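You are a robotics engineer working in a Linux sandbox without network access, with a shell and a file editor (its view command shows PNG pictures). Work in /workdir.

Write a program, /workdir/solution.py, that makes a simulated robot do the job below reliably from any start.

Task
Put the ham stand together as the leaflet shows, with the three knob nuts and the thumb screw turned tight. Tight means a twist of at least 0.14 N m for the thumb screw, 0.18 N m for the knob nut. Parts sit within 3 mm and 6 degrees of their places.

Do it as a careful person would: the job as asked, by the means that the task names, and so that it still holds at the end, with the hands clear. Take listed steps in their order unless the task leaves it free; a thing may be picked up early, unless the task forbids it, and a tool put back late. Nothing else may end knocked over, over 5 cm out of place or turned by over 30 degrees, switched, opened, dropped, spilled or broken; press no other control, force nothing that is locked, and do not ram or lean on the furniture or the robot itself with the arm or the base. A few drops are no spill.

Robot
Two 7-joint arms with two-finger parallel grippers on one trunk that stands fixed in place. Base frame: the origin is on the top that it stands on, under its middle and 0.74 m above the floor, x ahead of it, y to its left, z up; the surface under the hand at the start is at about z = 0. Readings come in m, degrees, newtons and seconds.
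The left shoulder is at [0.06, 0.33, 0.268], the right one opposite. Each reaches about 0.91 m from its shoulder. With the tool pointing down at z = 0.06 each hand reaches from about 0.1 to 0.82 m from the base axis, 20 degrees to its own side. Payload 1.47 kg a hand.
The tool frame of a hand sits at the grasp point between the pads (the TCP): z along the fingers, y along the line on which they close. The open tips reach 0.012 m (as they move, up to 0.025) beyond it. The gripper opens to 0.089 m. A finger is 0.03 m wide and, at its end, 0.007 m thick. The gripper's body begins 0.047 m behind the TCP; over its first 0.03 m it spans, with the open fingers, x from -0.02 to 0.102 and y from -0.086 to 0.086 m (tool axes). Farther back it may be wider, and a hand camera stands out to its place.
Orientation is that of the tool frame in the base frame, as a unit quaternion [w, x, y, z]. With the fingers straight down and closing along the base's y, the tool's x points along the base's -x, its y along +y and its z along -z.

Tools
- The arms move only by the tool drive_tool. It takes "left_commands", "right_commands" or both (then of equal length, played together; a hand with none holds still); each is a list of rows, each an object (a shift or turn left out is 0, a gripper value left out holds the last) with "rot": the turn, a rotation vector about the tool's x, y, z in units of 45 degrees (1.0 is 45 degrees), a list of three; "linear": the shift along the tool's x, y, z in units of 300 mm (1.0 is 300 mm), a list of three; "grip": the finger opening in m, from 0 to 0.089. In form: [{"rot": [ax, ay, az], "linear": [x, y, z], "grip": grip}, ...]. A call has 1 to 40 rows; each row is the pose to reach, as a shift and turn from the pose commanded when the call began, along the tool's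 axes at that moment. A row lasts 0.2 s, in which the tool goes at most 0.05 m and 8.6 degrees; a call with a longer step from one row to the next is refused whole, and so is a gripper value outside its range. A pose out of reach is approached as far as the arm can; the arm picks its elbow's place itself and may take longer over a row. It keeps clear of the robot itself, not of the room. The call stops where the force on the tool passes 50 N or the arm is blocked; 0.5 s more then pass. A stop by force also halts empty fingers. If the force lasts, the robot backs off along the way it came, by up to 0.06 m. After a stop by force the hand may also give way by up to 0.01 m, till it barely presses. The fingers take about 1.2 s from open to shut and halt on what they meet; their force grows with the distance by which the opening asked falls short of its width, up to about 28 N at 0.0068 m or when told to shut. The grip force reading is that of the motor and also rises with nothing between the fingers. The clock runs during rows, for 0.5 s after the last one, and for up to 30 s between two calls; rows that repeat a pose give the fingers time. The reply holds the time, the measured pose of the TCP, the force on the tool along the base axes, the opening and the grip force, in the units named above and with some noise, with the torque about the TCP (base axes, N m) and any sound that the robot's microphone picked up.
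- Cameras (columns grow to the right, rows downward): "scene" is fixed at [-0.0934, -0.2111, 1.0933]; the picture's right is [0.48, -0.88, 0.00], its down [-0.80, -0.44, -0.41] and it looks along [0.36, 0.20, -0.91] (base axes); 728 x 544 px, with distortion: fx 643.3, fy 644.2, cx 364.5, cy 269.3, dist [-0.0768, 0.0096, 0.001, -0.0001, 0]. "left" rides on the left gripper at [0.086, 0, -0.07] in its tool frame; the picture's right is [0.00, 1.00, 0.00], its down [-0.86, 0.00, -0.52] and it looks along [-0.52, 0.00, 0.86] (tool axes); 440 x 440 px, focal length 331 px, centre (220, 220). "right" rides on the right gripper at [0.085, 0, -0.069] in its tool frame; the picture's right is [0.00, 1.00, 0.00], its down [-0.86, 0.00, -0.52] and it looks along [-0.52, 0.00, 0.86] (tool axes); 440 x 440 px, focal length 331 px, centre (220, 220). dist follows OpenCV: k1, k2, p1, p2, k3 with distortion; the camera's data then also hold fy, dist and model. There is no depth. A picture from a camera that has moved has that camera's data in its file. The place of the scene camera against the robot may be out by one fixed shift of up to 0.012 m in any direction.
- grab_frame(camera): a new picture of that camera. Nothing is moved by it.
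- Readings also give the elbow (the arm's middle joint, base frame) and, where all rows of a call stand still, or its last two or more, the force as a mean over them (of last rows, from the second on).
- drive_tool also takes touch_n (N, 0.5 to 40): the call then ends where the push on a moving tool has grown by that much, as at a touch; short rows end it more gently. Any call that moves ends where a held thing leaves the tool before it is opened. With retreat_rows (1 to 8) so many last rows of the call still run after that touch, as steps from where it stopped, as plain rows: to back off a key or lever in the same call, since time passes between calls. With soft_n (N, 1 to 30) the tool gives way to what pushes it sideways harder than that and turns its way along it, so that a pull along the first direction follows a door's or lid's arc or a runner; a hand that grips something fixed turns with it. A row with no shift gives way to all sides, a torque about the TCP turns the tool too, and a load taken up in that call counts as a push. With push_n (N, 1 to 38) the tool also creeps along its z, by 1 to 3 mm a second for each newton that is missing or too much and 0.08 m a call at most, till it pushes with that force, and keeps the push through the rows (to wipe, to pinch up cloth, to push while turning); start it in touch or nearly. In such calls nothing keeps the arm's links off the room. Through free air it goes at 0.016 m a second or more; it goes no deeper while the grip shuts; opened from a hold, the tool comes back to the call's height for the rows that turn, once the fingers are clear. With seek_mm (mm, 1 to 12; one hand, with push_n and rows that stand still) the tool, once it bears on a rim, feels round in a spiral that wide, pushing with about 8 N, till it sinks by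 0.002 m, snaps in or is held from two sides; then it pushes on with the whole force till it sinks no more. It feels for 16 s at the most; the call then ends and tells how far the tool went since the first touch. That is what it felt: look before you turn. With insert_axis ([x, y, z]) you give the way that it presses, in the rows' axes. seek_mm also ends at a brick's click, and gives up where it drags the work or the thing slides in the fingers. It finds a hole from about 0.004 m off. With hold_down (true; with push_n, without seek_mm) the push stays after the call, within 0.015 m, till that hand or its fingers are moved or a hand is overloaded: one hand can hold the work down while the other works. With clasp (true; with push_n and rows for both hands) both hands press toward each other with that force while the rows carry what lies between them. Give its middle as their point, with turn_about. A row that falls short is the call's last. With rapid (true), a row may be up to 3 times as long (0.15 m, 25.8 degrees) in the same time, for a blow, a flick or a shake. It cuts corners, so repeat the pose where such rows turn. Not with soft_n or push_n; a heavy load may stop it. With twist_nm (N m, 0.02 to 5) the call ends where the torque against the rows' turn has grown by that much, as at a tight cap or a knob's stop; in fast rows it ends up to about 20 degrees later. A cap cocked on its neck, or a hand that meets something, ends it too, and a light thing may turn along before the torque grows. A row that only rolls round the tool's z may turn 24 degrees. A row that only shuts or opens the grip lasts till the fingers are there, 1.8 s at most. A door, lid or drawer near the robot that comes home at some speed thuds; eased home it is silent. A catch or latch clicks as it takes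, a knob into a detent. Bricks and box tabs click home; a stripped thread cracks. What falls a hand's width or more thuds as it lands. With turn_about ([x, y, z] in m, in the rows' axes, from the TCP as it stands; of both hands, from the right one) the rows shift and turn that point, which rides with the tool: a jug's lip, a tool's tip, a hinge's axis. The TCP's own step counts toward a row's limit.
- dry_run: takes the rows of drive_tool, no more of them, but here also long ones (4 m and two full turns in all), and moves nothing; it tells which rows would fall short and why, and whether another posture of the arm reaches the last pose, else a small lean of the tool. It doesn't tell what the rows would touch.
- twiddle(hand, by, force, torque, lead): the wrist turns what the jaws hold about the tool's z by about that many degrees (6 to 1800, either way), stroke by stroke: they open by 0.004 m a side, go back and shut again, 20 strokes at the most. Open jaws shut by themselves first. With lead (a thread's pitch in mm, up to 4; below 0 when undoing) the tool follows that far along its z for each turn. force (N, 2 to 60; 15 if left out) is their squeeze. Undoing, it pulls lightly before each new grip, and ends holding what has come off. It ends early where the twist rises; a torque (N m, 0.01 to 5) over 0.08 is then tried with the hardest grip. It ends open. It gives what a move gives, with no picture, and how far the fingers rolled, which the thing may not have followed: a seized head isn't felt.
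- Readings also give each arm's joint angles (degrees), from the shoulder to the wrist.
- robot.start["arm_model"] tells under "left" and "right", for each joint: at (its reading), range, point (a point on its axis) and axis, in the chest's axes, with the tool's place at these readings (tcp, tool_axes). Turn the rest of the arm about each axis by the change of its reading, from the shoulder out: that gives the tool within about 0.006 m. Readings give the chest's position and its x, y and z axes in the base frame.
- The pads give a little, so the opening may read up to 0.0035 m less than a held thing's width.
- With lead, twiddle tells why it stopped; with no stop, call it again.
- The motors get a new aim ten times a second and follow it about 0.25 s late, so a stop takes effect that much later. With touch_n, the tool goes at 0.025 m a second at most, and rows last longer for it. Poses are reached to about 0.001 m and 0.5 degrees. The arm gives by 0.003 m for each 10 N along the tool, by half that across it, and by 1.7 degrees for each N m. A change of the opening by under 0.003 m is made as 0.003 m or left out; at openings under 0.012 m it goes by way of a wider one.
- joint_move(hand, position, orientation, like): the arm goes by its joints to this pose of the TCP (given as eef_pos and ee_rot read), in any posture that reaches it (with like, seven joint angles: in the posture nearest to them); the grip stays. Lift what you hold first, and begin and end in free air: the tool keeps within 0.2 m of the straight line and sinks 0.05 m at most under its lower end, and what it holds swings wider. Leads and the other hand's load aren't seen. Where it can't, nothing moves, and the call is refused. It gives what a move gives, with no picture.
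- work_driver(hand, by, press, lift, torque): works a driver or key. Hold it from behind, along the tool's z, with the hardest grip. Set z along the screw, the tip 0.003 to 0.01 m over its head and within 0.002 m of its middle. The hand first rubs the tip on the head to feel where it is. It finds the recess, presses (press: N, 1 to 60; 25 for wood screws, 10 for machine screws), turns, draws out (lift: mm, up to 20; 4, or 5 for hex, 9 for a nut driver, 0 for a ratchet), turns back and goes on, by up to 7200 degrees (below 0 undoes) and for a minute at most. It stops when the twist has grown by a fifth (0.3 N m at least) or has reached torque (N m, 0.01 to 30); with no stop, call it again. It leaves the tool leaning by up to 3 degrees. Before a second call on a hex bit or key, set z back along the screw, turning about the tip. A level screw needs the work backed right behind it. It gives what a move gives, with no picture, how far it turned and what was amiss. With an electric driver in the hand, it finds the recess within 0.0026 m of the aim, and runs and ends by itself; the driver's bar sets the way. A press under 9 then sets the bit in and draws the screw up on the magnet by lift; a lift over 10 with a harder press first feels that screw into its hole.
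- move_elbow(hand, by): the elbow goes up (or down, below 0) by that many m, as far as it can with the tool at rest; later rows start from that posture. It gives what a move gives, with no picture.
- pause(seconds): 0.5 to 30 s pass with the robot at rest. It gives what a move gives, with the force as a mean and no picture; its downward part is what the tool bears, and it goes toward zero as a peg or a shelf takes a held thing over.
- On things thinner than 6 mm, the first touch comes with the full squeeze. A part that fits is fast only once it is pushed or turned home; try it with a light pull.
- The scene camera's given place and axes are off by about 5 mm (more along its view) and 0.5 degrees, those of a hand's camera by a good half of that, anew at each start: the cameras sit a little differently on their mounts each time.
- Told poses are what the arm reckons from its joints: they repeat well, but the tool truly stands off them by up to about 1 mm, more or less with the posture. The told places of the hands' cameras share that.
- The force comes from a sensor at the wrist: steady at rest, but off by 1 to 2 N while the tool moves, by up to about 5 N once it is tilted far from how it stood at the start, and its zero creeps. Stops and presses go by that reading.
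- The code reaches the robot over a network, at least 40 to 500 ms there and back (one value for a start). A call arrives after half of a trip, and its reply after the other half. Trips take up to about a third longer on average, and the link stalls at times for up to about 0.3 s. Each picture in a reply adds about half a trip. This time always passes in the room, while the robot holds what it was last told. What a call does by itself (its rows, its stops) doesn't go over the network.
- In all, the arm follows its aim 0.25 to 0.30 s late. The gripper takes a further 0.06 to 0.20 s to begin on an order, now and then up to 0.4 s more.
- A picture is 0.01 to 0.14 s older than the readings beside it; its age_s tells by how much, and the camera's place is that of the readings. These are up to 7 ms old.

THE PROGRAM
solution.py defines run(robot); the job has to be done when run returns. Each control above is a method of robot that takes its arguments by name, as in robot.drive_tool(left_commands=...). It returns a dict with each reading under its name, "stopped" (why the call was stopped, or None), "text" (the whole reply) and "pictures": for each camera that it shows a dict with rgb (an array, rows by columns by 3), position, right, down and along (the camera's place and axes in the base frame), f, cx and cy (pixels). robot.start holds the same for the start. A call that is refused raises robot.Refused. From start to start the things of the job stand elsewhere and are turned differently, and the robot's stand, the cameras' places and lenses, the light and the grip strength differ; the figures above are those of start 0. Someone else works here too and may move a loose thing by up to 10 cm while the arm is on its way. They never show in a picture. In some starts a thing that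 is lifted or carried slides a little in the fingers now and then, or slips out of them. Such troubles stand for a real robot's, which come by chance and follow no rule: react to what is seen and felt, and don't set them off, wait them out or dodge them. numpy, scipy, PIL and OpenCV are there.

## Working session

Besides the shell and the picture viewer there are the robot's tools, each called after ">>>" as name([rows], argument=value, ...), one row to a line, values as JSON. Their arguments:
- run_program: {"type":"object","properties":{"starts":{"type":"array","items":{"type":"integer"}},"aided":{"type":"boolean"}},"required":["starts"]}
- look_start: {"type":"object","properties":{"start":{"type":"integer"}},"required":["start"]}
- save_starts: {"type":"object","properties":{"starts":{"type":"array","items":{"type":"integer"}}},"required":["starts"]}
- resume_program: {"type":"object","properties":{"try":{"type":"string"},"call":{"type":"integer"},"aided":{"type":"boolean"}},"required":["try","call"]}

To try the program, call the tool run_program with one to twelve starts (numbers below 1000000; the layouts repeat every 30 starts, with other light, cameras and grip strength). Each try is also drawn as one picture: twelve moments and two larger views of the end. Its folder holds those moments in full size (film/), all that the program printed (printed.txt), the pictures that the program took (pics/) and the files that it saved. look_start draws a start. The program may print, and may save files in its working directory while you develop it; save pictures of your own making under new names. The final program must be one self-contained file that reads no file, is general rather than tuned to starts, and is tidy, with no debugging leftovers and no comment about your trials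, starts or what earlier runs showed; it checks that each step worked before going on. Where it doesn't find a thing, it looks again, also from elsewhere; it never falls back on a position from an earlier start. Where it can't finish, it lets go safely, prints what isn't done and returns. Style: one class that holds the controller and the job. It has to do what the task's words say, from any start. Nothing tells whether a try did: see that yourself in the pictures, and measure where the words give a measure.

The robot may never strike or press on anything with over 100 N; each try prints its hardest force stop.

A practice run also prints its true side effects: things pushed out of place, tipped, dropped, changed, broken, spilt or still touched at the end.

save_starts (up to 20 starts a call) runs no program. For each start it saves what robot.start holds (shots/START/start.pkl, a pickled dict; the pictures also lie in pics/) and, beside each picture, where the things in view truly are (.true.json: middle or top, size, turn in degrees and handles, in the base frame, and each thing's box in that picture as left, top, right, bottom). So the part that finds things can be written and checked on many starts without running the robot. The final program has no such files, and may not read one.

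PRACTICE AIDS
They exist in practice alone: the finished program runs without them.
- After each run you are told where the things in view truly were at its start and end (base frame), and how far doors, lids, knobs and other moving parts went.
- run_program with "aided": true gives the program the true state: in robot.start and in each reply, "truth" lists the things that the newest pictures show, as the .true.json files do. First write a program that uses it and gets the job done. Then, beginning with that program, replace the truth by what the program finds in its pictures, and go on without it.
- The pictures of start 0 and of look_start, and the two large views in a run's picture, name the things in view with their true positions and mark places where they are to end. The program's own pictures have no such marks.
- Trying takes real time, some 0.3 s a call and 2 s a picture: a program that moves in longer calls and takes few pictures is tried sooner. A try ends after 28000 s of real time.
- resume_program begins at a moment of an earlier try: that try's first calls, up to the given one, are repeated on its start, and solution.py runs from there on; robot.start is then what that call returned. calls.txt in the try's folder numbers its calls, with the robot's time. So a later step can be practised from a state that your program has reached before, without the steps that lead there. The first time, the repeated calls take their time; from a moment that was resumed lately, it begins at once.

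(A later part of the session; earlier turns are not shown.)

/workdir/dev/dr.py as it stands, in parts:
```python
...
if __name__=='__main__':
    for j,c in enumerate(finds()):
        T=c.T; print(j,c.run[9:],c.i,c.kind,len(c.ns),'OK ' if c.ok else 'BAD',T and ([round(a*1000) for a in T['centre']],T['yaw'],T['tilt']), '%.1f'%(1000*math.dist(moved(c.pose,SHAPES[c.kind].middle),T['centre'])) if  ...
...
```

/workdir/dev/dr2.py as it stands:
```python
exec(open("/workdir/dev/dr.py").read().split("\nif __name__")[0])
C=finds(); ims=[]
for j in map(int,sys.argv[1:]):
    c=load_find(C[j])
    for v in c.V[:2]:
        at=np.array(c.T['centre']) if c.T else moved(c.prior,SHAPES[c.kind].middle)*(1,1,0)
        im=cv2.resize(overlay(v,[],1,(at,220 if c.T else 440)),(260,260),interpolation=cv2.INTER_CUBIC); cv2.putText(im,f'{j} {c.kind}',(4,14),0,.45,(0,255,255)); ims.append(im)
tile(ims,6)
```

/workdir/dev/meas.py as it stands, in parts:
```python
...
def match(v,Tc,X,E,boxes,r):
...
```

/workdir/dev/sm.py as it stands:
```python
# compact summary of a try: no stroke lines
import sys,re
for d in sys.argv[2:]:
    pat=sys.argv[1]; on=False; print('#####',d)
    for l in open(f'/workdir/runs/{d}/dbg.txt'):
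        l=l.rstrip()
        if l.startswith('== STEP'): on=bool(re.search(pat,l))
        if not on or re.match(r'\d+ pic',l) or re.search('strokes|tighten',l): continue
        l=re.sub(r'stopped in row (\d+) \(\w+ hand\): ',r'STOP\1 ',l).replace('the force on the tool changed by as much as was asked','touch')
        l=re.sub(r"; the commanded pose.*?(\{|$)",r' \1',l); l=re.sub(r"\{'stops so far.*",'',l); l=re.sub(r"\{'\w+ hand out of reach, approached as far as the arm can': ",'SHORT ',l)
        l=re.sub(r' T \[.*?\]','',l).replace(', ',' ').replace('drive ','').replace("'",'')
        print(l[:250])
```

```bash
cd /workdir && python3 dev/sm.py "hoop" 022_start152 | tail -62 | cut -c1-200
```

```text
564 1263s travel<set_in l 14  [378.6 343.4 72.0] y-98.9 F [-0.5 0.4 -1.2] w 0.0772 20.6 j [-1 -4 148]
565 1266s feel<set_in l 12 {touch_n: 3} [378.5 344.1 23.5] y-98.9 F [-0.5 0.6 -1.6] w 0.0772 20.3 j [8 -4 148] STOP12 touch 
566 1268s fingers<release l 1  [378.5 344.1 23.6] y-98.9 F [-0.79 0.5 -0.43] w 0.0889 0.1 j [8 -4 148]
567 1269s move<release l 6  [384.6 384.6 93.3] y-98.9 F [-0.8 0.3 0.0] w 0.0889 0.1 j [-1 -8 143]
!! TROUBLE the hoop is not seen in the fingers
== STEP hoop after call 567
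-- find 125 hoop [367.0 269.0 12.0]
568 1273s travel<vantage l 16  [529.4 324.5 228.3] y-0.2 F [-0.6 0.4 0.0] w 0.0889 0.0 j [0 5 116]
570 1277s travel<vantage l 14  [349.7 174.0 229.5] y-99.8 F [-0.4 0.6 -0.1] w 0.0889 0.0 j [-28 9 143]
572 1281s travel<vantage l 14  [385.9 326.3 228.7] y0.2 F [-0.5 0.4 0.0] w 0.0889 0.1 j [-29 11 144]
573 1284s travel<vantage l 14  [349.5 476.4 229.9] y99.8 F [-0.5 0.6 0.0] w 0.0889 0.0 j [-29 11 144]
   found True [375.0 332.0 11.0] err [-0.3 -1.3 0.0] yaw-81 tilt 90/90
-- grasp hoop left lean 30 > 60 w 0.078
Traceback (most recent call last):
  File "solution.py" line 1822 in run
    try: job.work()
         ~~~~~~~~^^
  File "solution.py" line 1724 in work
    left = list(itertools.dropwhile(self.mount STEPS))
  File "solution.py" line 1856 in mount
    try: return super().mount(step)
                ~~~~~~~~~~~~~^^^^^^
  File "solution.py" line 1800 in mount
    ok=super().mount(step)
  File "solution.py" line 1714 in mount
    if self.advance(step):
       ~~~~~~~~~~~~^^^^^^
  File "solution.py" line 1795 in advance
    try: return super().advance(step)
                ~~~~~~~~~~~~~~~^^^^^^
  File "solution.py" line 1700 in advance
    self.fetch(step)
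    ~~~~~~~~~~^^^^^^
  File "solution.py" line 1635 in fetch
    self.pick(part plan)
    ~~~~~~~~~^^^^^^^^^^^^
  File "solution.py" line 1439 in pick
    self.grasp(part plan)
    ~~~~~~~~~~^^^^^^^^^^^^
  File "solution.py" line 1806 in grasp
    s.say(-- grasp,part.kind,plan.hand,lean %.0f > %.0f%(lean(part.pose@plan.grip.pose),lean(plan.pose@plan.grip.pose)),w,plan.grip.width); super().grasp(part,plan)
                                                                                                                                                  ~~~~~~~~~~~~~^^^^^^^^^^^
  File "solution.py" line 1420 in grasp
    self.travel(planned @ shift(z=-HOVER) opening_for(grip.width))
    ~~~~~~~~~~~^^^^^^^^^^^^^^^^^^^^^^^^^^^^^^^^^^^^^^^^^^^^^^^^^^^^
  File "solution.py" line 1082 in travel
    self.go(leg goal opening)
    ~~~~~~~^^^^^^^^^^^^^^^^^^^^
  File "solution.py" line 1039 in go
    stopped = self.drive([*poses poses[-1]] [opening])
  File "solution.py" line 1030 in drive
    self.call("drive_tool" **{self.hand + "_commands": rows} **options)
    ~~~~~~~~~^^^^^^^^^^^^^^^^^^^^^^^^^^^^^^^^^^^^^^^^^^^^^^^^^^^^^^^^^^^^
  File "solution.py" line 1012 in call
    self.state = getattr(self.robot control)(**arguments)
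                 ~~~~~~~~~~~~~~~~~~~~~~~~~~~~^^^^^^^^^^^^^
  File "solution.py" line 1755 in g
    if o[time_s]>CAP: raise TimeoutError(time cap)
                        ^^^^^^^^^^^^^^^^^^^^^^^^^^^^^^
TimeoutError: time cap

END 1284.5 wall 4593
```

```bash
cd /workdir && python3 dev/sm.py "hoop" 022_start152 | tail -105 | head -46 | cut -c1-190; python3 dev/sm.py "thumb" 022_start158 | tail -112 | head -18 | cut -c1-190; python3 dev/fv.py 4 200 2 022_start158:117:rn 022_start158:119:nf 022_start152:120:pn 022_start152:124:pf
```

```text
529 1169s travel l 13  [355.8 215.2 141.7] y-10.0 F [-0.4 0.4 0.2] w 0.0 17.4 j [-23 4 154]
530 1172s travel l 13  [332.6 358.9 66.6] y79.8 F [-0.3 0.2 0.0] w 0.0 17.7 j [-20 3 168]
531 1174s feel l 9 {touch_n: 3} [332.1 358.9 28.6] y80.2 F [-0.4 0.4 0.1] w 0.0 16.4 j [-10 4 169]
532 1178s  l 15 {push_n: 5} [397.3 331.7 24.6] y80.0 F [-2.6 1.6 4.2] w 0.0 17.4 j [2 7 156]
533 1180s move l 4  [396.7 332.6 95.1] y80.2 F [-0.4 0.5 -0.1] w 0.0 17.0 j [-12 7 154]
-- find 117 hoop [323.0 415.0 11.0]
534 1183s travel<vantage l 12  [486.1 359.4 229.8] y-0.1 F [-0.2 0.4 -0.1] w 0.0889 0.0 j [-8 -2 125]
536 1186s travel<vantage l 14  [305.4 510.3 229.9] y100.1 F [-0.4 0.2 -0.1] w 0.0889 0.0 j [-33 -6 146]
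538 1190s travel<vantage l 14  [348.7 354.7 229.8] y-0.1 F [-0.3 0.4 0.2] w 0.0889 0.0 j [-37 -7 149]
539 1194s travel<vantage l 14  [305.0 207.9 230.4] y-99.8 F [-0.4 0.3 0.1] w 0.0889 0.1 j [-41 -8 151]
   found True [375.0 325.0 11.0] err [0.4 -1.0 -0.0] yaw-34 tilt 90/90
-- DRAGGED hoop [43.0 -34.0 -0.0] of [65.0 -27.0 0.0]
-- grasp hoop left lean 30 > 61 w 0.078
541 1210s travel<grasp l 8  [384.9 382.7 90.4] y-99.3 F [-0.6 0.0 0.1] w 0.0889 0.1 j [0 -65 143]
542 1212s joint travel<grasp l 0  [384.6 382.8 90.9] y-99.0 F [-0.6 0.5 0.1] w 0.0889 0.1 j [-1 -40 144]
   fit 118 hoop  0.78/0.78 L1302 [0.3 0.7 0.1] 0.0d err [0.8 -0.2 0.1] yaw-24 tilt 90/90
544 1214s move<grasp l 3  [381.0 362.1 51.5] y-99.3 F [-0.5 0.4 0.3] w 0.0889 0.0 j [6 -37 146]
   fit 119 hoop  0.76/0.76 L1663 [-0.1 0.1 0.4] 0.2d err [0.7 -0.1 0.4] yaw-40 tilt 90/90
546 1215s move<grasp l 2  [381.7 361.0 52.4] y-99.1 F [-0.5 0.5 0.1] w 0.0889 0.0 j [5 -37 146]
547 1217s feel<grasp l 8 {touch_n: 6} [378.3 344.2 22.2] y-99.0 F [-0.6 0.5 0.3] w 0.0889 0.0 j [10 -34 148]
548 1219s fingers<grasp l 1  [378.4 344.3 22.3] y-99.0 F [-0.58 0.48 0.46] w 0.0781 20.8 j [10 -34 148]
549 1220s move<pick l 5  [378.8 344.4 72.6] y-99.0 F [-0.5 0.4 -1.4] w 0.0781 20.6 j [-2 -36 148]
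550 1224s travel<set_in l 13  [316.6 266.8 247.0] y-96.0 F [-0.4 0.3 -1.3] w 0.0781 21.4 j [-14 -11 128]
551 1227s travel<set_in l 12  [287.2 192.0 280.6] y-89.5 F [-0.3 0.3 -1.5] w 0.0781 20.6 j [-2 19 122]
   fit 120 hoop held 0.83/0.83 L1948 [-0.0 0.3 0.1] 0.3d err [-0.2 -0.4 -0.8] yaw0 tilt 2/1
   fit 121 arm  0.00/0.00 L0 NONE
553 1229s move<set_in l 3  [287.7 193.3 237.7] y-89.3 F [-0.4 0.3 -1.4] w 0.0781 20.5 j [1 19 126]
   fit 122 hoop held 0.85/0.85 L1947 [-0.0 0.0 0.0] 0.1d err [-0.7 -0.2 -0.7] yaw0 tilt 1/1
   fit 123 arm  0.70/0.70 L375 [-1.2 1.4 0.0] 1.6d err [-0.4 -0.1 -1.7] yaw1 tilt 0/180
555 1230s move<set_in l 2  [285.7 194.7 233.0] y-86.5 F [-0.1 0.5 -1.6] w 0.0781 20.6 j [0 19 127]
   above [1.2 0.5 28.6]
556 1232s feel<set_in l 8 {touch_n: 6} [285.4 195.4 230.6] y-87.0 F [-0.4 0.3 0.4] w 0.0781 20.8 j [0 19 127] STOP5 touch 
   above [-0.1 -0.1 26.3]
557 1246s set_in l 3 {push_n: 10 seek_mm: 3} [287.5 198.3 224.9] y-86.5 F [-0.41 0.38 6.25] w 0.0772 19.9 j [1 19 128] STOP3 it sank and bears again or is held from two sides {the left tool 
   above [-3.0 2.3 20.6]
558 1247s move<set_in l 2  [288.0 198.5 250.9] y-86.6 F [-0.3 0.4 -1.5] w 0.0772 21.0 j [-2 19 126]
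!! TROUBLE the hoop did not go in
== STEP hoop after call 558
559 1251s travel<set_in l 14  [198.7 235.8 241.4] y-0.1 F [-0.6 0.4 -1.2] w 0.0772 20.4 j [-25 0 142]
560 1254s travel<set_in l 13  [285.0 218.7 280.1] y92.5 F [-0.9 0.5 -1.3] w 0.0772 20.3 j [-47 -12 161]
   fit 124 hoop held 0.49/0.47 L1923 NONE
562 1258s travel<set_in l 15  [344.0 286.6 177.5] y-1.4 F [-0.9 0.5 -1.4] w 0.0772 20.5 j [-25 -26 155]
563 1260s joint travel<set_in l 0  [344.4 287.1 178.5] y-1.5 F [-0.7 0.5 -1.4] w 0.0772 20.3 j [-22 0 154]
564 1263s travel<set_in l 14  [378.6 343.4 72.0] y-98.9 F [-0.5 0.4 -1.2] w 0.0772 20.6 j [-1 -4 148]
565 1266s feel<set_in l 12 {touch_n: 3} [378.5 344.1 23.5] y-98.9 F [-0.5 0.6 -1.6] w 0.0772 20.3 j [8 -4 148] STOP12 touch 
566 1268s fingers<release l 1  [378.5 344.1 23.6] y-98.9 F [-0.79 0.5 -0.43] w 0.0889 0.1 j [8 -4 148]
-- find 114 screw [372.0 -437.0 3.0]
506 1163s travel<vantage r 14  [506.2 -469.6 212.0] y-19.9 F [0.0 -0.1 -0.7] w 0.0887 0.1 j [1 3 119]
508 1167s travel<vantage r 14  [400.4 -281.7 212.2] y79.9 F [-0.4 -0.2 -0.3] w 0.0887 0.1 j [-24 8 143]
510 1171s travel<vantage r 14  [379.8 -424.5 212.1] y-20.0 F [0.1 -0.1 -0.4] w 0.0887 0.1 j [-26 8 144]
511 1175s travel<vantage r 14  [305.2 -541.9 213.2] y-120.3 F [-0.1 -0.6 -0.7] w 0.0887 0.0 j [-29 12 146]
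   found True [374.0 -421.0 12.0] err [0.2 0.2 -0.3] yaw16 tilt 61/61
-- grasp screw right lean 31 > 30 w 0.032
513 1185s travel<grasp r 7  [395.6 -363.0 102.1] y-108.3 F [0.0 -0.5 -0.4] w 0.048 0.1 j [-2 59 142]
514 1187s joint travel<grasp r 0  [395.4 -363.3 103.0] y-108.5 F [-0.4 -0.4 -0.7] w 0.048 0.2 j [-2 10 143]
   fit 115 screw  0.72/0.75 L319 [0.1 0.3 0.0] 1.2d err [0.3 0.4 -0.2] yaw18 tilt 61/61
516 1189s move<grasp r 3  [386.4 -384.7 64.5] y-107.4 F [0.2 -0.2 -0.2] w 0.048 0.0 j [2 8 146]
   fit 116 screw  0.65/0.71 L381 [0.0 -0.3 0.1] 0.1d err [0.3 0.1 -0.2] yaw17 tilt 61/61
518 1191s move<grasp r 2  [386.3 -384.4 64.6] y-107.2 F [0.2 -0.1 -0.4] w 0.048 0.0 j [2 8 146]
519 1193s feel<grasp r 8 {touch_n: 6} [381.0 -401.9 34.8] y-107.4 F [-0.1 -0.5 -0.5] w 0.048 0.0 j [7 6 147]
520 1194s fingers<grasp r 1  [381.3 -401.8 35.0] y-107.6 F [0.03 -0.36 -0.43] w 0.0332 27.9 j [7 6 147]
521 1196s move<pick r 5  [381.6 -401.2 85.4] y-107.6 F [-0.3 -0.2 -0.7] w 0.0332 28.0 j [-2 7 147]
522 1200s travel<set_in r 14  [470.8 -214.6 159.5] y-2.1 F [0.1 -0.1 -0.7] w 0.0332 28.0 j [-1 18 132]
523 1204s travel<set_in r 14  [433.8 9.7 246.6] y96.2 F [-0.1 -0.2 -0.7] w 0.0332 27.9 j [1 30 117]
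```

View /workdir/tmp/a.png

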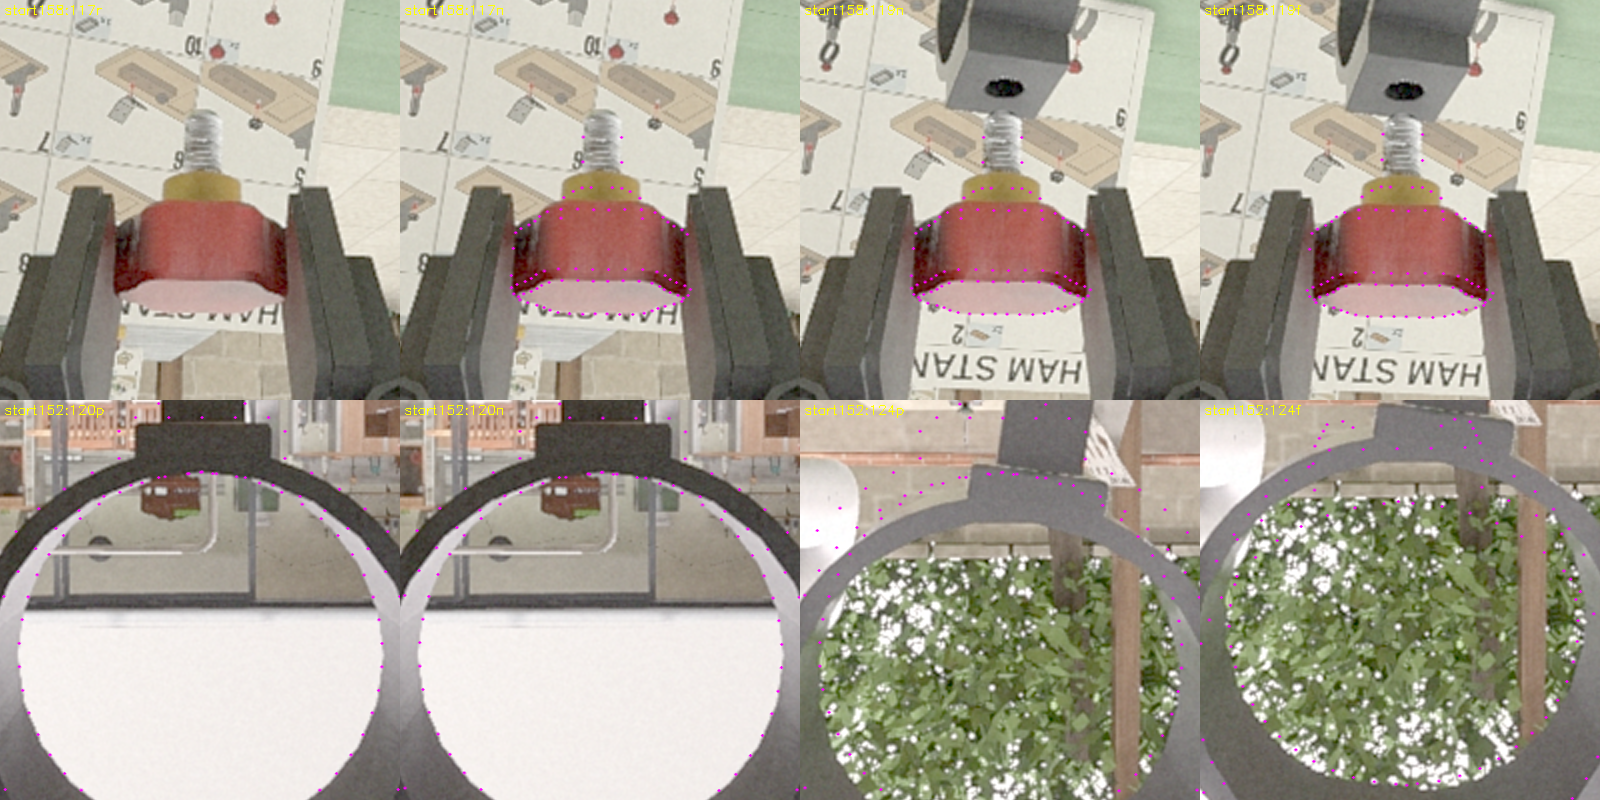

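```bash
cd /workdir && cat > dev/far.py <<'P'
import re,glob,math,sys
rows=[]
for f in sorted(glob.glob('/workdir/runs/01[6-9]_*/dbg.txt')+glob.glob('/workdir/runs/02*/dbg.txt')):
    for l in open(f):
        m=re.match(r'\s+fit (\d+) (\w+) (held)? ?([\d.]+)/([\d.]+) L(\d+) \[(.*?)\] ([\d.]+)d err \[(.*?)\] yaw(\S+) tilt (\S+)',l)
        if m:
            n,fa=float(m[4]),float(m[5]); d=eval(m[7]); e=eval(m[9])
            rows.append((f.split('/')[3],m[1],m[2],bool(m[3]),n,fa,int(m[6]),d,float(m[8]),e,m[11],fa>max(n+.06,.6)))
held=sys.argv[1]=='held'
R=[r for r in rows if r[3]==held]; print(len(R))
for r in sorted(R,key=lambda r:(r[2],r[4])):
    before=math.dist(r[7],r[9]); after=math.hypot(*r[9])
    if (r[11] and math.hypot(*r[7])>1.5) or after>float(sys.argv[2]): print('FAR ' if r[11] else 'near',r[0][:3]+r[0][9:],r[1],r[2],r[4],r[5],r[6],list(r[7]),r[8],'err %.1f>%.1f'%(before,after),r[10])
P
python3 dev/far.py held 2.6 | tr -d ,
```

```text
511
FAR  022155 112 arm 0.52 0.67 423 [0.1 -5.0 -2.5] 3.9 err 4.8>4.9 4/176
FAR  020137 74 arm 0.62 0.72 550 [0.1 4.4 2.1] 6.3 err 2.5>3.6 97/90
FAR  022152 105 arm 0.62 0.69 404 [0.6 1.4 0.1] 1.4 err 0.8>0.8 178/179
near 022151 112 arm 0.66 0.66 459 [0.4 -0.2 -0.5] 0.2 err 3.7>4.1 180/180
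near 022151 114 arm 0.67 0.67 459 [0.0 0.0 0.1] 0.1 err 4.8>4.7 180/180
near 020147 84 arm 0.7 0.73 474 [0.0 -0.1 -0.3] 0.1 err 3.6>3.9 1/180
near 022155 115 arm 0.7 0.71 426 [0.1 0.0 0.2] 0.1 err 4.3>4.1 0/180
FAR  01894 75 arm 0.71 0.84 648 [-0.0 -1.7 1.6] 2.6 err 4.5>2.4 3/3
near 020147 81 arm 0.73 0.73 476 [-0.0 -0.3 -0.6] 0.1 err 2.6>3.2 0/180
FAR  01895 91 arm 0.74 0.84 591 [0.1 1.9 -4.2] 0.2 err 3.2>1.8 0/0
near 01894 69 arm 0.79 0.85 605 [0.0 1.9 -2.8] 0.2 err 1.4>2.8 1/1
near 01897 73 arm 0.82 0.85 642 [0.0 1.1 -2.0] 0.3 err 1.4>2.8 1/1
near 020137 77 arm 0.83 0.85 748 [-2.6 0.0 0.7] 1.0 err 3.2>3.0 1/178
near 018108 96 arm 0.84 0.84 654 [0.0 0.2 -0.2] 0.1 err 2.4>2.7 0/0
near 01894 72 arm 0.84 0.85 641 [0.0 -0.0 0.1] 0.1 err 3.1>3.1 0/0
near 01897 76 arm 0.84 0.84 640 [-0.0 0.4 -0.5] 0.2 err 2.2>2.8 0/0
near 01894 78 arm 0.86 0.86 662 [0.0 0.1 -0.0] 0.2 err 3.0>3.1 0/0
near 022152 102 arm 0.88 0.88 750 [-0.2 -0.2 -0.1] 0.2 err 3.7>3.9 90/90
near 01892 62 arm 0.89 0.89 681 [0.2 -0.3 0.7] 0.8 err 3.8>3.1 0/0
near 020137 80 arm 0.9 0.91 747 [-0.1 0.2 0.1] 0.1 err 3.2>3.1 0/179
near 022157 108 arm 0.9 0.9 752 [-0.9 -0.5 -0.5] 0.2 err 2.0>3.1 90/89
near 020137 83 arm 0.92 0.92 747 [0.0 -0.1 -0.0] 0.1 err 3.0>2.9 0/179
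near 020137 86 arm 0.92 0.92 746 [-0.0 0.1 0.1] 0.0 err 3.2>3.1 1/179
near 020137 89 arm 0.93 0.93 747 [0.0 -0.1 -0.0] 0.1 err 3.0>3.0 0/179
FAR  022155 54 block 0.56 0.88 1208 [-0.1 -0.1 -6.5] 0.2 err 6.0>0.7 0/0
FAR  01890 32 block 0.59 0.86 1033 [0.1 0.3 -3.5] 4.7 err 3.1>1.0 5/5
FAR  018108 59 block 0.64 0.9 946 [-0.1 0.2 -3.2] 4.4 err 2.9>0.4 4/4
FAR  018108 63 block 0.65 0.92 1011 [-0.1 0.4 -3.0] 3.9 err 3.3>0.6 4/4
FAR  022157 9 column 0.47 0.8 1016 [0.1 -1.9 -0.6] 2.8 err 1.7>1.2 3/2
FAR  01890 2 column 0.52 0.8 1304 [2.0 0.3 -1.4] 9.9 err 3.1>1.6 10/10
FAR  018119 2 column 0.57 0.86 1210 [2.6 -0.3 0.9] 8.6 err 4.4>1.7 9/9
FAR  01894 2 column 0.67 0.84 1299 [-0.3 0.0 -4.3] 0.6 err 3.9>0.6 0/0
FAR  022155 9 column 0.75 0.86 1551 [0.1 0.2 -4.1] 1.1 err 3.5>0.7 2/1
near 022152 12 column 0.92 0.94 466 [-0.1 -0.2 -1.7] 1.1 err 1.7>3.0 96/94
FAR  01894 61 cradle 0.43 0.84 788 [-0.9 0.1 -3.5] 5.4 err 2.4>1.6 4/3
FAR  01895 75 cradle 0.54 0.86 922 [-6.3 3.4 0.1] 7.4 err 7.5>0.6 5/5
FAR  01894 53 cradle 0.58 0.88 553 [3.0 -3.0 -0.8] 4.1 err 3.8>1.7 3/3
FAR  018115 87 cradle 0.62 0.87 751 [-0.9 -0.3 -4.6] 2.8 err 3.0>1.9 3/3
FAR  022161 74 cradle 0.66 0.93 521 [1.7 4.9 -2.7] 3.9 err 4.3>2.7 2/2
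FAR  01898 106 dish 0.31 0.76 1081 [-0.3 -0.6 -12.4] 2.4 err 14.2>2.0 2/0
FAR  020137 125 dish 0.59 0.67 960 [0.5 -4.8 -3.4] 2.3 err 2.2>4.3 2/0
near 020137 113 dish 0.77 0.78 1017 [0.5 -2.2 -2.0] 1.1 err 0.9>3.5 1/0
near 020137 127 dish 0.78 0.78 970 [0.0 0.3 -0.1] 0.4 err 4.7>4.6 1/2
near 01891 106 dish 0.83 0.86 983 [-0.1 0.0 -0.2] 0.3 err 2.5>2.6 0/1
near 020137 115 dish 0.88 0.88 1010 [0.0 -0.4 -0.6] 0.0 err 3.8>4.5 0/1
near 020141 79 hoop 0.73 0.73 1964 [0.0 0.0 0.0] 0.1 err 24.4>24.4 0/180
near 020141 76 hoop 0.74 0.75 1964 [-0.1 0.1 -0.1] 0.6 err 24.8>24.9 1/179
near 020141 82 hoop 0.76 0.76 1965 [-0.1 -0.0 -0.0] 0.3 err 24.2>24.2 1/179
near 020141 88 hoop 0.76 0.76 1963 [-0.0 0.0 0.0] 0.0 err 24.9>24.9 1/179
near 020141 85 hoop 0.77 0.77 1964 [0.0 0.1 -0.0] 0.2 err 24.7>24.7 0/180
near 020141 91 hoop 0.77 0.77 1964 [0.0 -0.1 -0.0] 0.1 err 24.4>24.4 0/179
near 022157 30 nut 0.71 0.71 305 [0.0 0.1 0.2] 0.2 err 7.5>7.2 0/180
near 022174 60 nut 0.72 0.73 526 [0.1 -0.1 0.0] 0.3 err 6.2>6.2 0/179
near 022157 28 nut 0.73 0.74 527 [-0.2 -0.1 1.1] 0.2 err 8.5>7.5 0/180
near 022174 77 nut 0.74 0.74 525 [-0.0 -0.0 0.1] 0.1 err 6.0>5.9 0/180
near 022162 46 nut 0.75 0.75 527 [-0.0 0.0 -0.0] 0.2 err 6.4>6.4 0/179
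near 022174 58 nut 0.76 0.77 526 [-0.0 0.1 -0.0] 0.5 err 5.5>5.5 1/179
near 022174 75 nut 0.76 0.76 524 [0.0 -0.1 0.0] 0.2 err 5.8>5.8 1/180
near 020126 31 nut 0.84 0.84 479 [-0.3 0.1 0.2] 0.1 err 2.4>2.7 0/1
near 022158 129 screw 0.57 0.62 477 [0.0 0.2 0.0] 0.3 err 4.6>4.5 1/0
FAR  022158 119 screw 0.6 0.67 488 [-4.6 -1.3 0.9] 1.1 err 0.8>4.6 1/1
near 022158 122 screw 0.63 0.62 477 [0.3 0.1 0.1] 0.1 err 4.7>5.0 0/1
near 022158 124 screw 0.63 0.64 492 [0.1 0.0 0.0] 0.1 err 4.4>4.5 0/1
near 022158 127 screw 0.63 0.64 491 [-0.2 0.0 0.0] 0.1 err 4.6>4.5 0/1
```

```bash
cd /workdir && cat dev/dr3.py | head -30; sed -i "s/^C=finds(); ims/C=finds(os.environ.get('RUN','022_*')); ims/" dev/dr2.py; sed -i "s/for j,c in enumerate(finds()):/for j,c in enumerate(finds(os.environ.get('RUN','022_*'))):/" dev/dr.py; python3 dev/dr.py | awk '$6=="BAD" || $NF+0>3' | cut -c1-120
```

```text
# candidates of the general search for each logged find
exec(open("/workdir/dev/dr.py").read().split("\nif __name__")[0])
def wrong(c,pose):
    sh=SHAPES[c.kind]; d=1000*math.dist(moved(pose,sh.middle),c.T['centre']); tl=math.degrees(math.acos(np.clip(pose[2,2],-1,1)))
    dt=min(abs(tl-c.T['tilt']),abs(180-tl-c.T['tilt']) if c.kind in('arm','block') else 999); return d,dt
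if __name__=='__main__':
  C=finds()
  for j in eval(sys.argv[1]):
    c=C[j]
    if c.kind=='board' or not c.T: continue
    load_find(c); model=SHAPES[c.kind]; t0=time.time()
    clues=[evidence(v,model.colour,c.things,c.outline) for v in c.V]
    spots=likely_spots(model,c.V,clues,min(model.middle[2],.02)+np.array([0,.025,.05]))
    ds=[1000*math.dist(s,c.T['centre']) for s in spots]; k=int(np.argmin(ds))
    M=tumbled_matches(model,spots[k],c.V,clues); t1=time.time(); R=[]
    for m in M:
        g=thing_at(c.kind,m.pose); f=fitted(g,c.V,c.things,spread(3,3,3,4,4,4),shift(*moved(m.pose,model.middle))); m2=matched(model,[f.pose],.002,c.V,clues)[0]
        R.append((f.support,f.length,m2.share,m2.area,*wrong(c,f.pose)))
    R=np.array(R); sc=R[:,2]*R[:,3]/R[:,3].max()+2*(R[:,0]-.5)*R[:,1]/R[:,1].max(); o=np.argsort(-sc); good=(R[:,4]<3.5)&(R[:,5]<5)
    f=lambda i:'#%d %.2f s%.2f L%.0f sh%.2f A%.0f d%.1f t%.0f'%(i,sc[i],*R[i])
    print(j,c.kind,c.T['tilt'],len(c.V),'spot',k,'%.0f'%ds[k],'%.0f+%.0fs'%(t1-t0,time.time()-t1),'OK ' if good[o[0]] else 'BAD',f(o[0]),'|',next((f(i) for i in o if good[i]!=good[o[0]]),''),flush=True)
31 152 116 hoop 3 OK  ([335, 336, 11], -85.0, 90) 23.3
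34 154 10 nut 3 OK  ([238, 58, 36], 39.0, 180) 7.0
37 154 49 nut 3 BAD ([295, 57, 56], 44.0, 180) 
52 155 72 nut 3 BAD ([284, 229, 32], -80.0, 38) 
58 155 129 hoop 3 BAD ([243, 266, 39], 120.0, 96) 
59 157 6 column 3 OK  ([282, 218, 43], 88.0, 101) 3.3
60 157 23 nut 3 OK  ([257, 264, 39], 127.0, 167) 7.3
61 157 25 nut 3 OK  ([257, 264, 39], 127.0, 167) 7.2
62 157 42 nut 3 BAD ([224, 297, 41], 30.0, 180) 
66 157 105 arm 3 OK  ([283, 225, 36], -90.0, 94) 3.3
72 158 25 nut 3 BAD ([252, 188, 46], -153.0, 153) 
75 158 75 cradle 3 BAD ([403, -250, 20], -155.0, 54) 
83 160 14 nut 3 OK  ([263, 112, 33], -67.0, 167) 7.2
106 162 13 nut 3 OK  ([283, 182, 30], 68.0, 180) 10.5
108 162 43 nut 3 OK  ([283, 182, 30], 68.0, 180) 6.7
110 162 60 nut 3 OK  ([338, 73, 36], 26.0, 180) 6.6
122 162 123 dish 1 BAD None 
125 174 21 nut 3 OK  ([263, 114, 33], 139.0, 165) 5.2
126 174 52 nut 3 OK  ([273, 89, 30], 141.0, 180) 15.7
127 174 53 nut 3 OK  ([254, 101, 30], 143.0, 180) 11.0
128 174 55 nut 3 OK  ([254, 101, 30], 143.0, 180) 7.5
129 174 72 nut 3 OK  ([295, 10, 56], 105.0, 180) 6.4
```

```bash
cd /workdir; wc -l src/*.py; ls dev; cat src/a_geometry.py
```

```text
   85 src/a_geometry.py
  202 src/b_shapes.py
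  407 src/c_vision.py
  213 src/d_arms.py
  821 src/e_job.py
 1728 total
a1.py
a2.py
base.py
build.sh
c1.py
c2.py
c3.py
c4.py
c5.py
c6.py
cal.py
cn.py
cov.py
cov.sh
data.py
debug.py
dr.py
dr2.py
dr3.py
dr4.py
dr5.py
e1.py
e2.py
e3.py
e4.py
e5.py
e6.py
e7.py
ed.py
fake.py
far.py
ff.sh
fv.py
k1.py
kin.py
m1.py
m2.py
m3.py
map.py
meas.py
ov.py
p1.py
p2.py
p3.py
q1.py
q2.py
r1.py
r2.py
sheet.py
sl.py
sm.py
stress.py
sv.py
sv2.py
t1.py
t2.py
t3.py
t4.py
t5.py
v1.py
v2.py
v3.py
v4.py
v5.py
v6.py
v7.py
x1.py
x2.py
"""Puts the ham stand together as its leaflet shows.

The hand cameras find each part by its outline and its edges. A part is picked with a grip that
also fits at its place (by way of the table if there is none), set in by touch and checked by eye.
Poses are 4 x 4 matrices in the base frame, in metres; shapes are written in millimetres.
"""
import contextlib
import functools
import itertools
import math
from types import SimpleNamespace as Record

import cv2
import numpy as np
from scipy import fft
from scipy.spatial import ConvexHull
from scipy.spatial.transform import Rotation

MM = 0.001
HANDS = ("left", "right")
EYE = np.eye(4)


# ------------------------------------------------------------------------------------------ poses

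def shift(x=0.0, y=0.0, z=0.0):
    pose = np.eye(4)
    pose[:3, 3] = x, y, z
    return pose


def turn(x=0.0, y=0.0, z=0.0):
    """The pose of a rotation vector in degrees."""
    pose = np.eye(4)
    pose[:3, :3] = cv2.Rodrigues(np.radians([x, y, z]))[0]
    return pose


def frame(axes, origin):
    """The pose with these three axes, made exactly square."""
    left, _, right = np.linalg.svd(np.transpose(axes))
    pose = shift(*origin)
    pose[:3, :3] = left @ right
    return pose


def inverse(pose):
    return np.linalg.inv(pose)


def moved(pose, points):
    return points @ pose[:3, :3].T + pose[:3, 3]


def rotation_vector(pose):
    """A pose's rotation vector in degrees."""
    return Rotation.from_matrix(pose[:3, :3]).as_rotvec(degrees=True)


def apart(one, other):
    """The distance and the angle between two poses."""
    step = inverse(one) @ other
    return np.linalg.norm(step[:3, 3]), np.linalg.norm(rotation_vector(step))


def heading(pose):
    return math.degrees(math.atan2(pose[1, 0], pose[0, 0]))


def swung(pose, point, z, x=0.0, y=0.0):
    """The pose turned about a point, by a rotation vector in the base's axes."""
    return shift(*point) @ turn(x, y, z) @ shift(*-point) @ pose


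def between(one, other, count):
    """Poses that lead in a straight line to the other pose, without the first."""
    step = inverse(one) @ other
    spin = rotation_vector(step)
    return [one @ shift(*step[:3, 3] * k / count) @ turn(*spin * k / count) for k in range(1, count + 1)]


def unit(vectors):
    return vectors / np.maximum(np.linalg.norm(vectors, axis=-1, keepdims=True), 1e-12)
```

```bash
cd /workdir; cat src/b_shapes.py
```

```text
# ----------------------------------------------------------------------------------------- shapes

def oblong(width, length, x=0.0, y=0.0):
    return np.array([[-1, -1], [1, -1], [1, 1], [-1, 1]]) * (width / 2, length / 2) + (x, y)


def circle(diameter, x=0.0, y=0.0, sides=12, lobe=0.0):
    angle = np.arange(sides) * 2 * np.pi / sides
    radius = diameter / 2 - lobe * np.cos(6 * angle)
    return np.c_[x + radius * np.cos(angle), y + radius * np.sin(angle)]


def level(outline, z):
    return np.c_[outline, np.full(len(outline), z)] * MM


def lofted(layers, place=EYE, seen=True, plain=True):
    """A convex solid through level outlines, each with its height.

    seen tells whether its edges show as modelled, plain whether it has the thing's main colour.
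    """
    rings = np.array([moved(place, level(outline, z)) for outline, z in layers])
    ahead, up = np.roll(rings, -1, 1), np.broadcast_to(place[:3, 2], rings[:1].shape)
    sides = unit(np.cross((ahead - rings)[:-1], np.diff(rings, axis=0)))
    around = np.concatenate([-up, sides, up])
    edges = [*zip(*(one.reshape(-1, 3) for one in (rings, ahead, around[:-1], around[1:]))),
             *zip(*(one.reshape(-1, 3) for one in (rings[:-1], rings[1:], np.roll(sides, 1, 1), sides)))]
    outlines = [*np.stack([rings[:-1], ahead[:-1], ahead[1:], rings[1:]], 2).reshape(-1, 4, 3), rings[0], rings[-1]]
    normals = [*sides.reshape(-1, 3), -up[0, 0], up[0, 0]]
    return Record(corners=np.vstack(rings), edges=edges if seen else [],
                  planes=np.array([[*normal, -normal @ outline[0]] for outline, normal in zip(outlines, normals)]),
                  faces=[(outline, normal, plain) for outline, normal in zip(outlines, normals)])


def prism(outline, low, high, top=None, place=EYE, seen=True, plain=True):
    return lofted([(outline, low), (outline if top is None else top, high)], place, seen, plain)


def mark(outline, z, facing=1):
    """The edges of a figure on a level face, such as the mouth of a hole."""
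    points, normal = level(outline, z), np.array([0.0, 0.0, facing])
    return [(points[k - 1], points[k], normal, normal) for k in range(len(points))]


def holes(places, low, high):
    rims = [circle(diameter, x, y) for diameter, x, y in places]
    return [edge for rim in rims for edge in mark(rim, high) + mark(rim, low, -1)]


def depth_outside(planes, points):
    """How far each point lies outside each convex solid (below 0: inside)."""
    flat = planes.reshape(-1, 4)
    return (points @ flat[:, :3].T + flat[:, 3]).reshape(len(points), *planes.shape[:2]).max(2)


def shape(colour, solids, marks=(), rests=((0, 0, -1),), turns=1, over=False, spacing=5.0):
    """A thing made of convex solids.

    rests are the directions that can point down when it lies loose; turns is how often it looks
    alike in one turn about its z, over whether it is the same upside down. Its edges are kept as
    samples: point, direction, the normals of the two faces, the length stood for, and whether the
    edge shows only as a contour.
    """
    most = max(len(solid.planes) for solid in solids)
    planes = np.array([np.resize(solid.planes, (most, 4)) for solid in solids])
    samples = []
    for start, end, one, other in [edge for solid in solids for edge in solid.edges] + list(marks):
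        length = np.linalg.norm(end - start)
        count = max(1, round(length / (spacing * MM)))
        for along in (np.arange(count) + 0.5) / count:
            samples.append(np.r_[start + along * (end - start), unit(end - start), one, other,
                                 length / count, one is not other and one @ other > 0.8])
    samples = np.array(samples)
    for own, other in ((samples[:, 6:9], samples[:, 9:12]), (samples[:, 9:12], samples[:, 6:9])):
        inward = unit((own * other).sum(1, keepdims=True) * own - other)
        probes = samples[:, :3] + 0.2 * MM * own + 0.4 * MM * inward
        samples[depth_outside(planes, probes).min(1) < 0, 12] = 0
    samples = samples[samples[:, 12] > 0]
    corners = np.vstack([solid.corners for solid in solids])
    middle = (corners.min(0) + corners.max(0)) / 2
    hull = ConvexHull(corners).equations
    lying = []
    for down in rests:
        face = hull[np.argmax(hull[:, :3] @ unit(np.array(down, float)))]
        across = unit(np.eye(3)[np.argmin(np.abs(face[:2]) + (0, 1e-3))])
        across = unit(across - face[:3] * (across @ face[:3]))
        pose = inverse(frame([across, np.cross(-face[:3], across), -face[:3]], middle))
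        lying.append(shift(z=-moved(pose, corners)[:, 2].min()) @ pose)
    twins = [swung(turn(z=-360 * k / turns), middle, 0, flip) for flip in (0, 180)[:1 + over] for k in range(turns)]
    rings, normals, plain = zip(*[face for solid in solids for face in solid.faces])
    return Record(colour=colour, solids=[solid.corners for solid in solids], planes=planes, edges=samples,
                  corners=corners, middle=middle, radius=np.linalg.norm(corners - middle, axis=1).max(),
                  rings=np.vstack(rings), ends=np.cumsum([0] + [len(ring) for ring in rings]),
                  centres=np.array([ring.mean(0) for ring in rings]), normals=np.array(normals),
                  plain=np.array(plain), rests=lying, turns=turns, twins=twins)


def pin(diameter, length, plain=True):
    """A round pin whose lower end is tapered."""
    return [prism(circle(diameter - 2.5), 0, 2, circle(diameter), seen=False, plain=plain),
            prism(circle(diameter), 2, length, plain=plain)]


ACROSS = frame([(0, 1, 0), (0, 0, 1), (1, 0, 0)], (0, 0, 0))  # outlines in y and z, drawn out along x


def hoop_shape():
    outer, inner = circle(78.2, 0, 69.5, 24), circle(70.0, 0, 69.5, 24)
    ring = [prism(np.array([outer[k - 1], outer[k], inner[k], inner[k - 1]]), -11, 11, place=ACROSS)
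            for k in range(24)]
    return shape("black", ring + [prism(oblong(22, 26), 104.5, 114), prism(oblong(22, 26), 26, 34.5),
                                  prism(oblong(14, 14), 0, 26)],
                 mark(circle(8.2), 114), [(1, 0, 0)], turns=2)


def cradle_shape():
    wing = np.array([[14.6, 26], [49.6, 58], [46.9, 61], [13.1, 30]])
    base = np.array([[-14.6, 26], [14.6, 26], [13.1, 30], [-13.1, 30]])
    sheet = [prism(part, -22, 22, place=ACROSS) for part in (wing, base, wing[::-1] * (-1, 1))]
    return shape("mirror", sheet + [prism(circle(24), 19, 26)] + pin(12, 19),
                 rests=[(0, 0, -1), (0, 1, -0.8), (1, 0, 0), (0, 0, 1)], turns=2)


def dish_shape():
    outer, inner = oblong(55.6, 109.6), oblong(51, 105)
    walls = [prism(np.array([outer[k - 1], outer[k], inner[k], inner[k - 1]]), 2, 24) for k in range(4)]
    return shape("mirror", walls + [prism(outer, 0, 2)], rests=[(0, 0, -1), (0, 0, 1), (0, 1, 0)], turns=2, spacing=7)


def knob(low, high, across, lobe=1.14, inset=2.64, bevel=1.6):
    """A six-lobed head with a bevelled top; only its round core hides what lies behind it."""
    side = circle(across, sides=36, lobe=lobe)
    head = lofted([(side, low), (side, high - bevel), (side * (1 - inset / across), high)])
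    head.planes = prism(circle(across - inset - 2 * lobe), low, high).planes
    return head


STUDS = ((-135, -60), (-135, 60), (40, 0))
LEAN = shift(y=-0.095) @ turn(x=-30)
SHAPES = {
    "board": shape("wood", [prism(oblong(380, 170), 0, 26)]
                   + [prism(circle(8, x, y, 6), 26, top, seen=False)
                      for (x, y), top in zip(STUDS + ((80, 0),), (43, 43, 58, 39))],
                   mark(oblong(58.3, 112.3, -45), 26), spacing=8),
    "leaflet": shape("grey", [prism(oblong(420, 4), 0, 303, place=LEAN),
                               prism(oblong(420, 190), 0, 1, seen=False)], spacing=15),
    "rack": shape("orange", [prism(oblong(170, 60), 0, 32)], turns=2, spacing=8),
    "tray": shape("orange", [prism(oblong(200, 60), 0, 24)], mark(circle(14, 35), 24) + mark(circle(10, -70), 24),
                  spacing=8),
    "column": shape("black", [prism(oblong(50, 156), 0, 5), prism(oblong(30, 30), 5, 85)],
                    holes([(8.8, 0, -60), (8.8, 0, 60)], 0, 5) + mark(oblong(23, 23), 85) + mark(oblong(30.2, 30.2), 5),
                    [(0, 0, -1), (1, 0, 0.13), (0, 1, 0.8)], turns=2),
    "block": shape("brown", [prism(oblong(150, 50), 0, 20)], holes([(9, -50, 0), (9, -10, 0), (13, 45, 0)], 0, 20),
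                   [(0, 0, -1), (0, 1, 0)], over=True),
    "cradle": cradle_shape(),
    "arm": shape("mirror", [prism(oblong(22, 22), 0, 125)], mark(oblong(15, 15), 125) + mark(oblong(15, 15), 0, -1),
                 [(0, 0, -1), (1, 0, 0)], turns=4, over=True, spacing=4),
    "hoop": hoop_shape(),
    "dish": dish_shape(),
    "nut": shape("black", [knob(7.4, 19, 29.7), prism(circle(17), 0, 7.4, plain=False)], holes([(8.8, 0, 0)], 0, 19),
                 [(0, 0, -1), (0, 0, 1), (0, 1, 0)], turns=6),
    "screw": shape("red", [knob(26, 38, 31.5), prism(circle(16), 19, 26, plain=False)] + pin(8, 19, plain=False),
                   rests=[(0, 0, -1), (0, 1, -0.5), (0, 1, 0), (0, 0, 1)], turns=6),
    "pole": shape("black", [prism(circle(96), 0, 85), prism(oblong(175, 60, -23), 85, 120),
                            prism(circle(40, -15), 120, 900, circle(40, -230))], spacing=50),
    "mount": shape("grey", [prism(circle(132), 0, 15), prism(circle(100), 15, 150), prism(circle(125), 150, 330),
                            prism(oblong(50, 60, -65), 15, 60)], spacing=50),
    "limb": shape("grey", [prism(circle(290) * (0.45, 1), 195, 345), prism(circle(160), 300, 620, circle(170, 130)),
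                           prism(oblong(500, 160, 370), 470, 680)], spacing=50),
}


def thing_at(kind, pose, sunk=0.0):
    """A thing of the room. sunk is how deep it stands in a socket."""
    return Record(kind=kind, shape=SHAPES[kind], pose=pose, sunk=sunk, lost=False)


def finger_reach(width):
    """How far the fingertips stand beyond the TCP at this opening."""
    return math.sqrt(0.055 ** 2 - (width / 2 - 0.009) ** 2) - 0.0299


def knuckle(width):
    """Where the outer knuckle's elbow is, as the tool's y and z."""
    return np.interp(width, (0, 0.031, 0.089), (0.045, 0.056, 0.077)), np.interp(width, (0, 0.031, 0.089), (-0.04, -0.046, -0.069))


@functools.lru_cache(maxsize=64)
def finger_shape(width):
    """Both fingers in the tool frame, with the edges that the hand's own camera sees against the room."""
    inner, tip = width / 2 / MM, finger_reach(width) / MM
    outline = np.array([[(-14, -0.2, -33), (-14, -0.2, -6)], [(-10, -0.2, -1.75), (9, -0.2, -1.75)],
                        [(14.3, 2.8, -0.7), (14.3, 5.6, -0.7)], [(15, 7.7, -16), (15, 7.7, -4)]]) + (0, inner, tip)
    seen = unit(np.array([1.0, 0.0, -1.0]))
    solids = []
    for side in (EYE, turn(z=180)):
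        solids += [prism(oblong(28, 7.6, 0, inner + 3.7), tip - 39, tip - 1.6, place=side, seen=False),
                   prism(oblong(30, 16, 0, inner + 9), tip - 48, tip - 5, oblong(18, 10, 0, inner + 6), side, seen=False),
                   prism(oblong(30, 5.5, 0, inner + 4.9), tip - 39, tip - 0.7, place=side, seen=False),
                   prism(oblong(34, 50, 0, knuckle(width)[0] / MM - 15), tip - 72, tip - 41, oblong(32, 17, 0, inner + 10.5),
                         side, seen=False)]
    return shape("black", solids, [(*line * (MM, side * MM, MM), seen, seen) for line in outline for side in (1, -1)], spacing=1.5)
```

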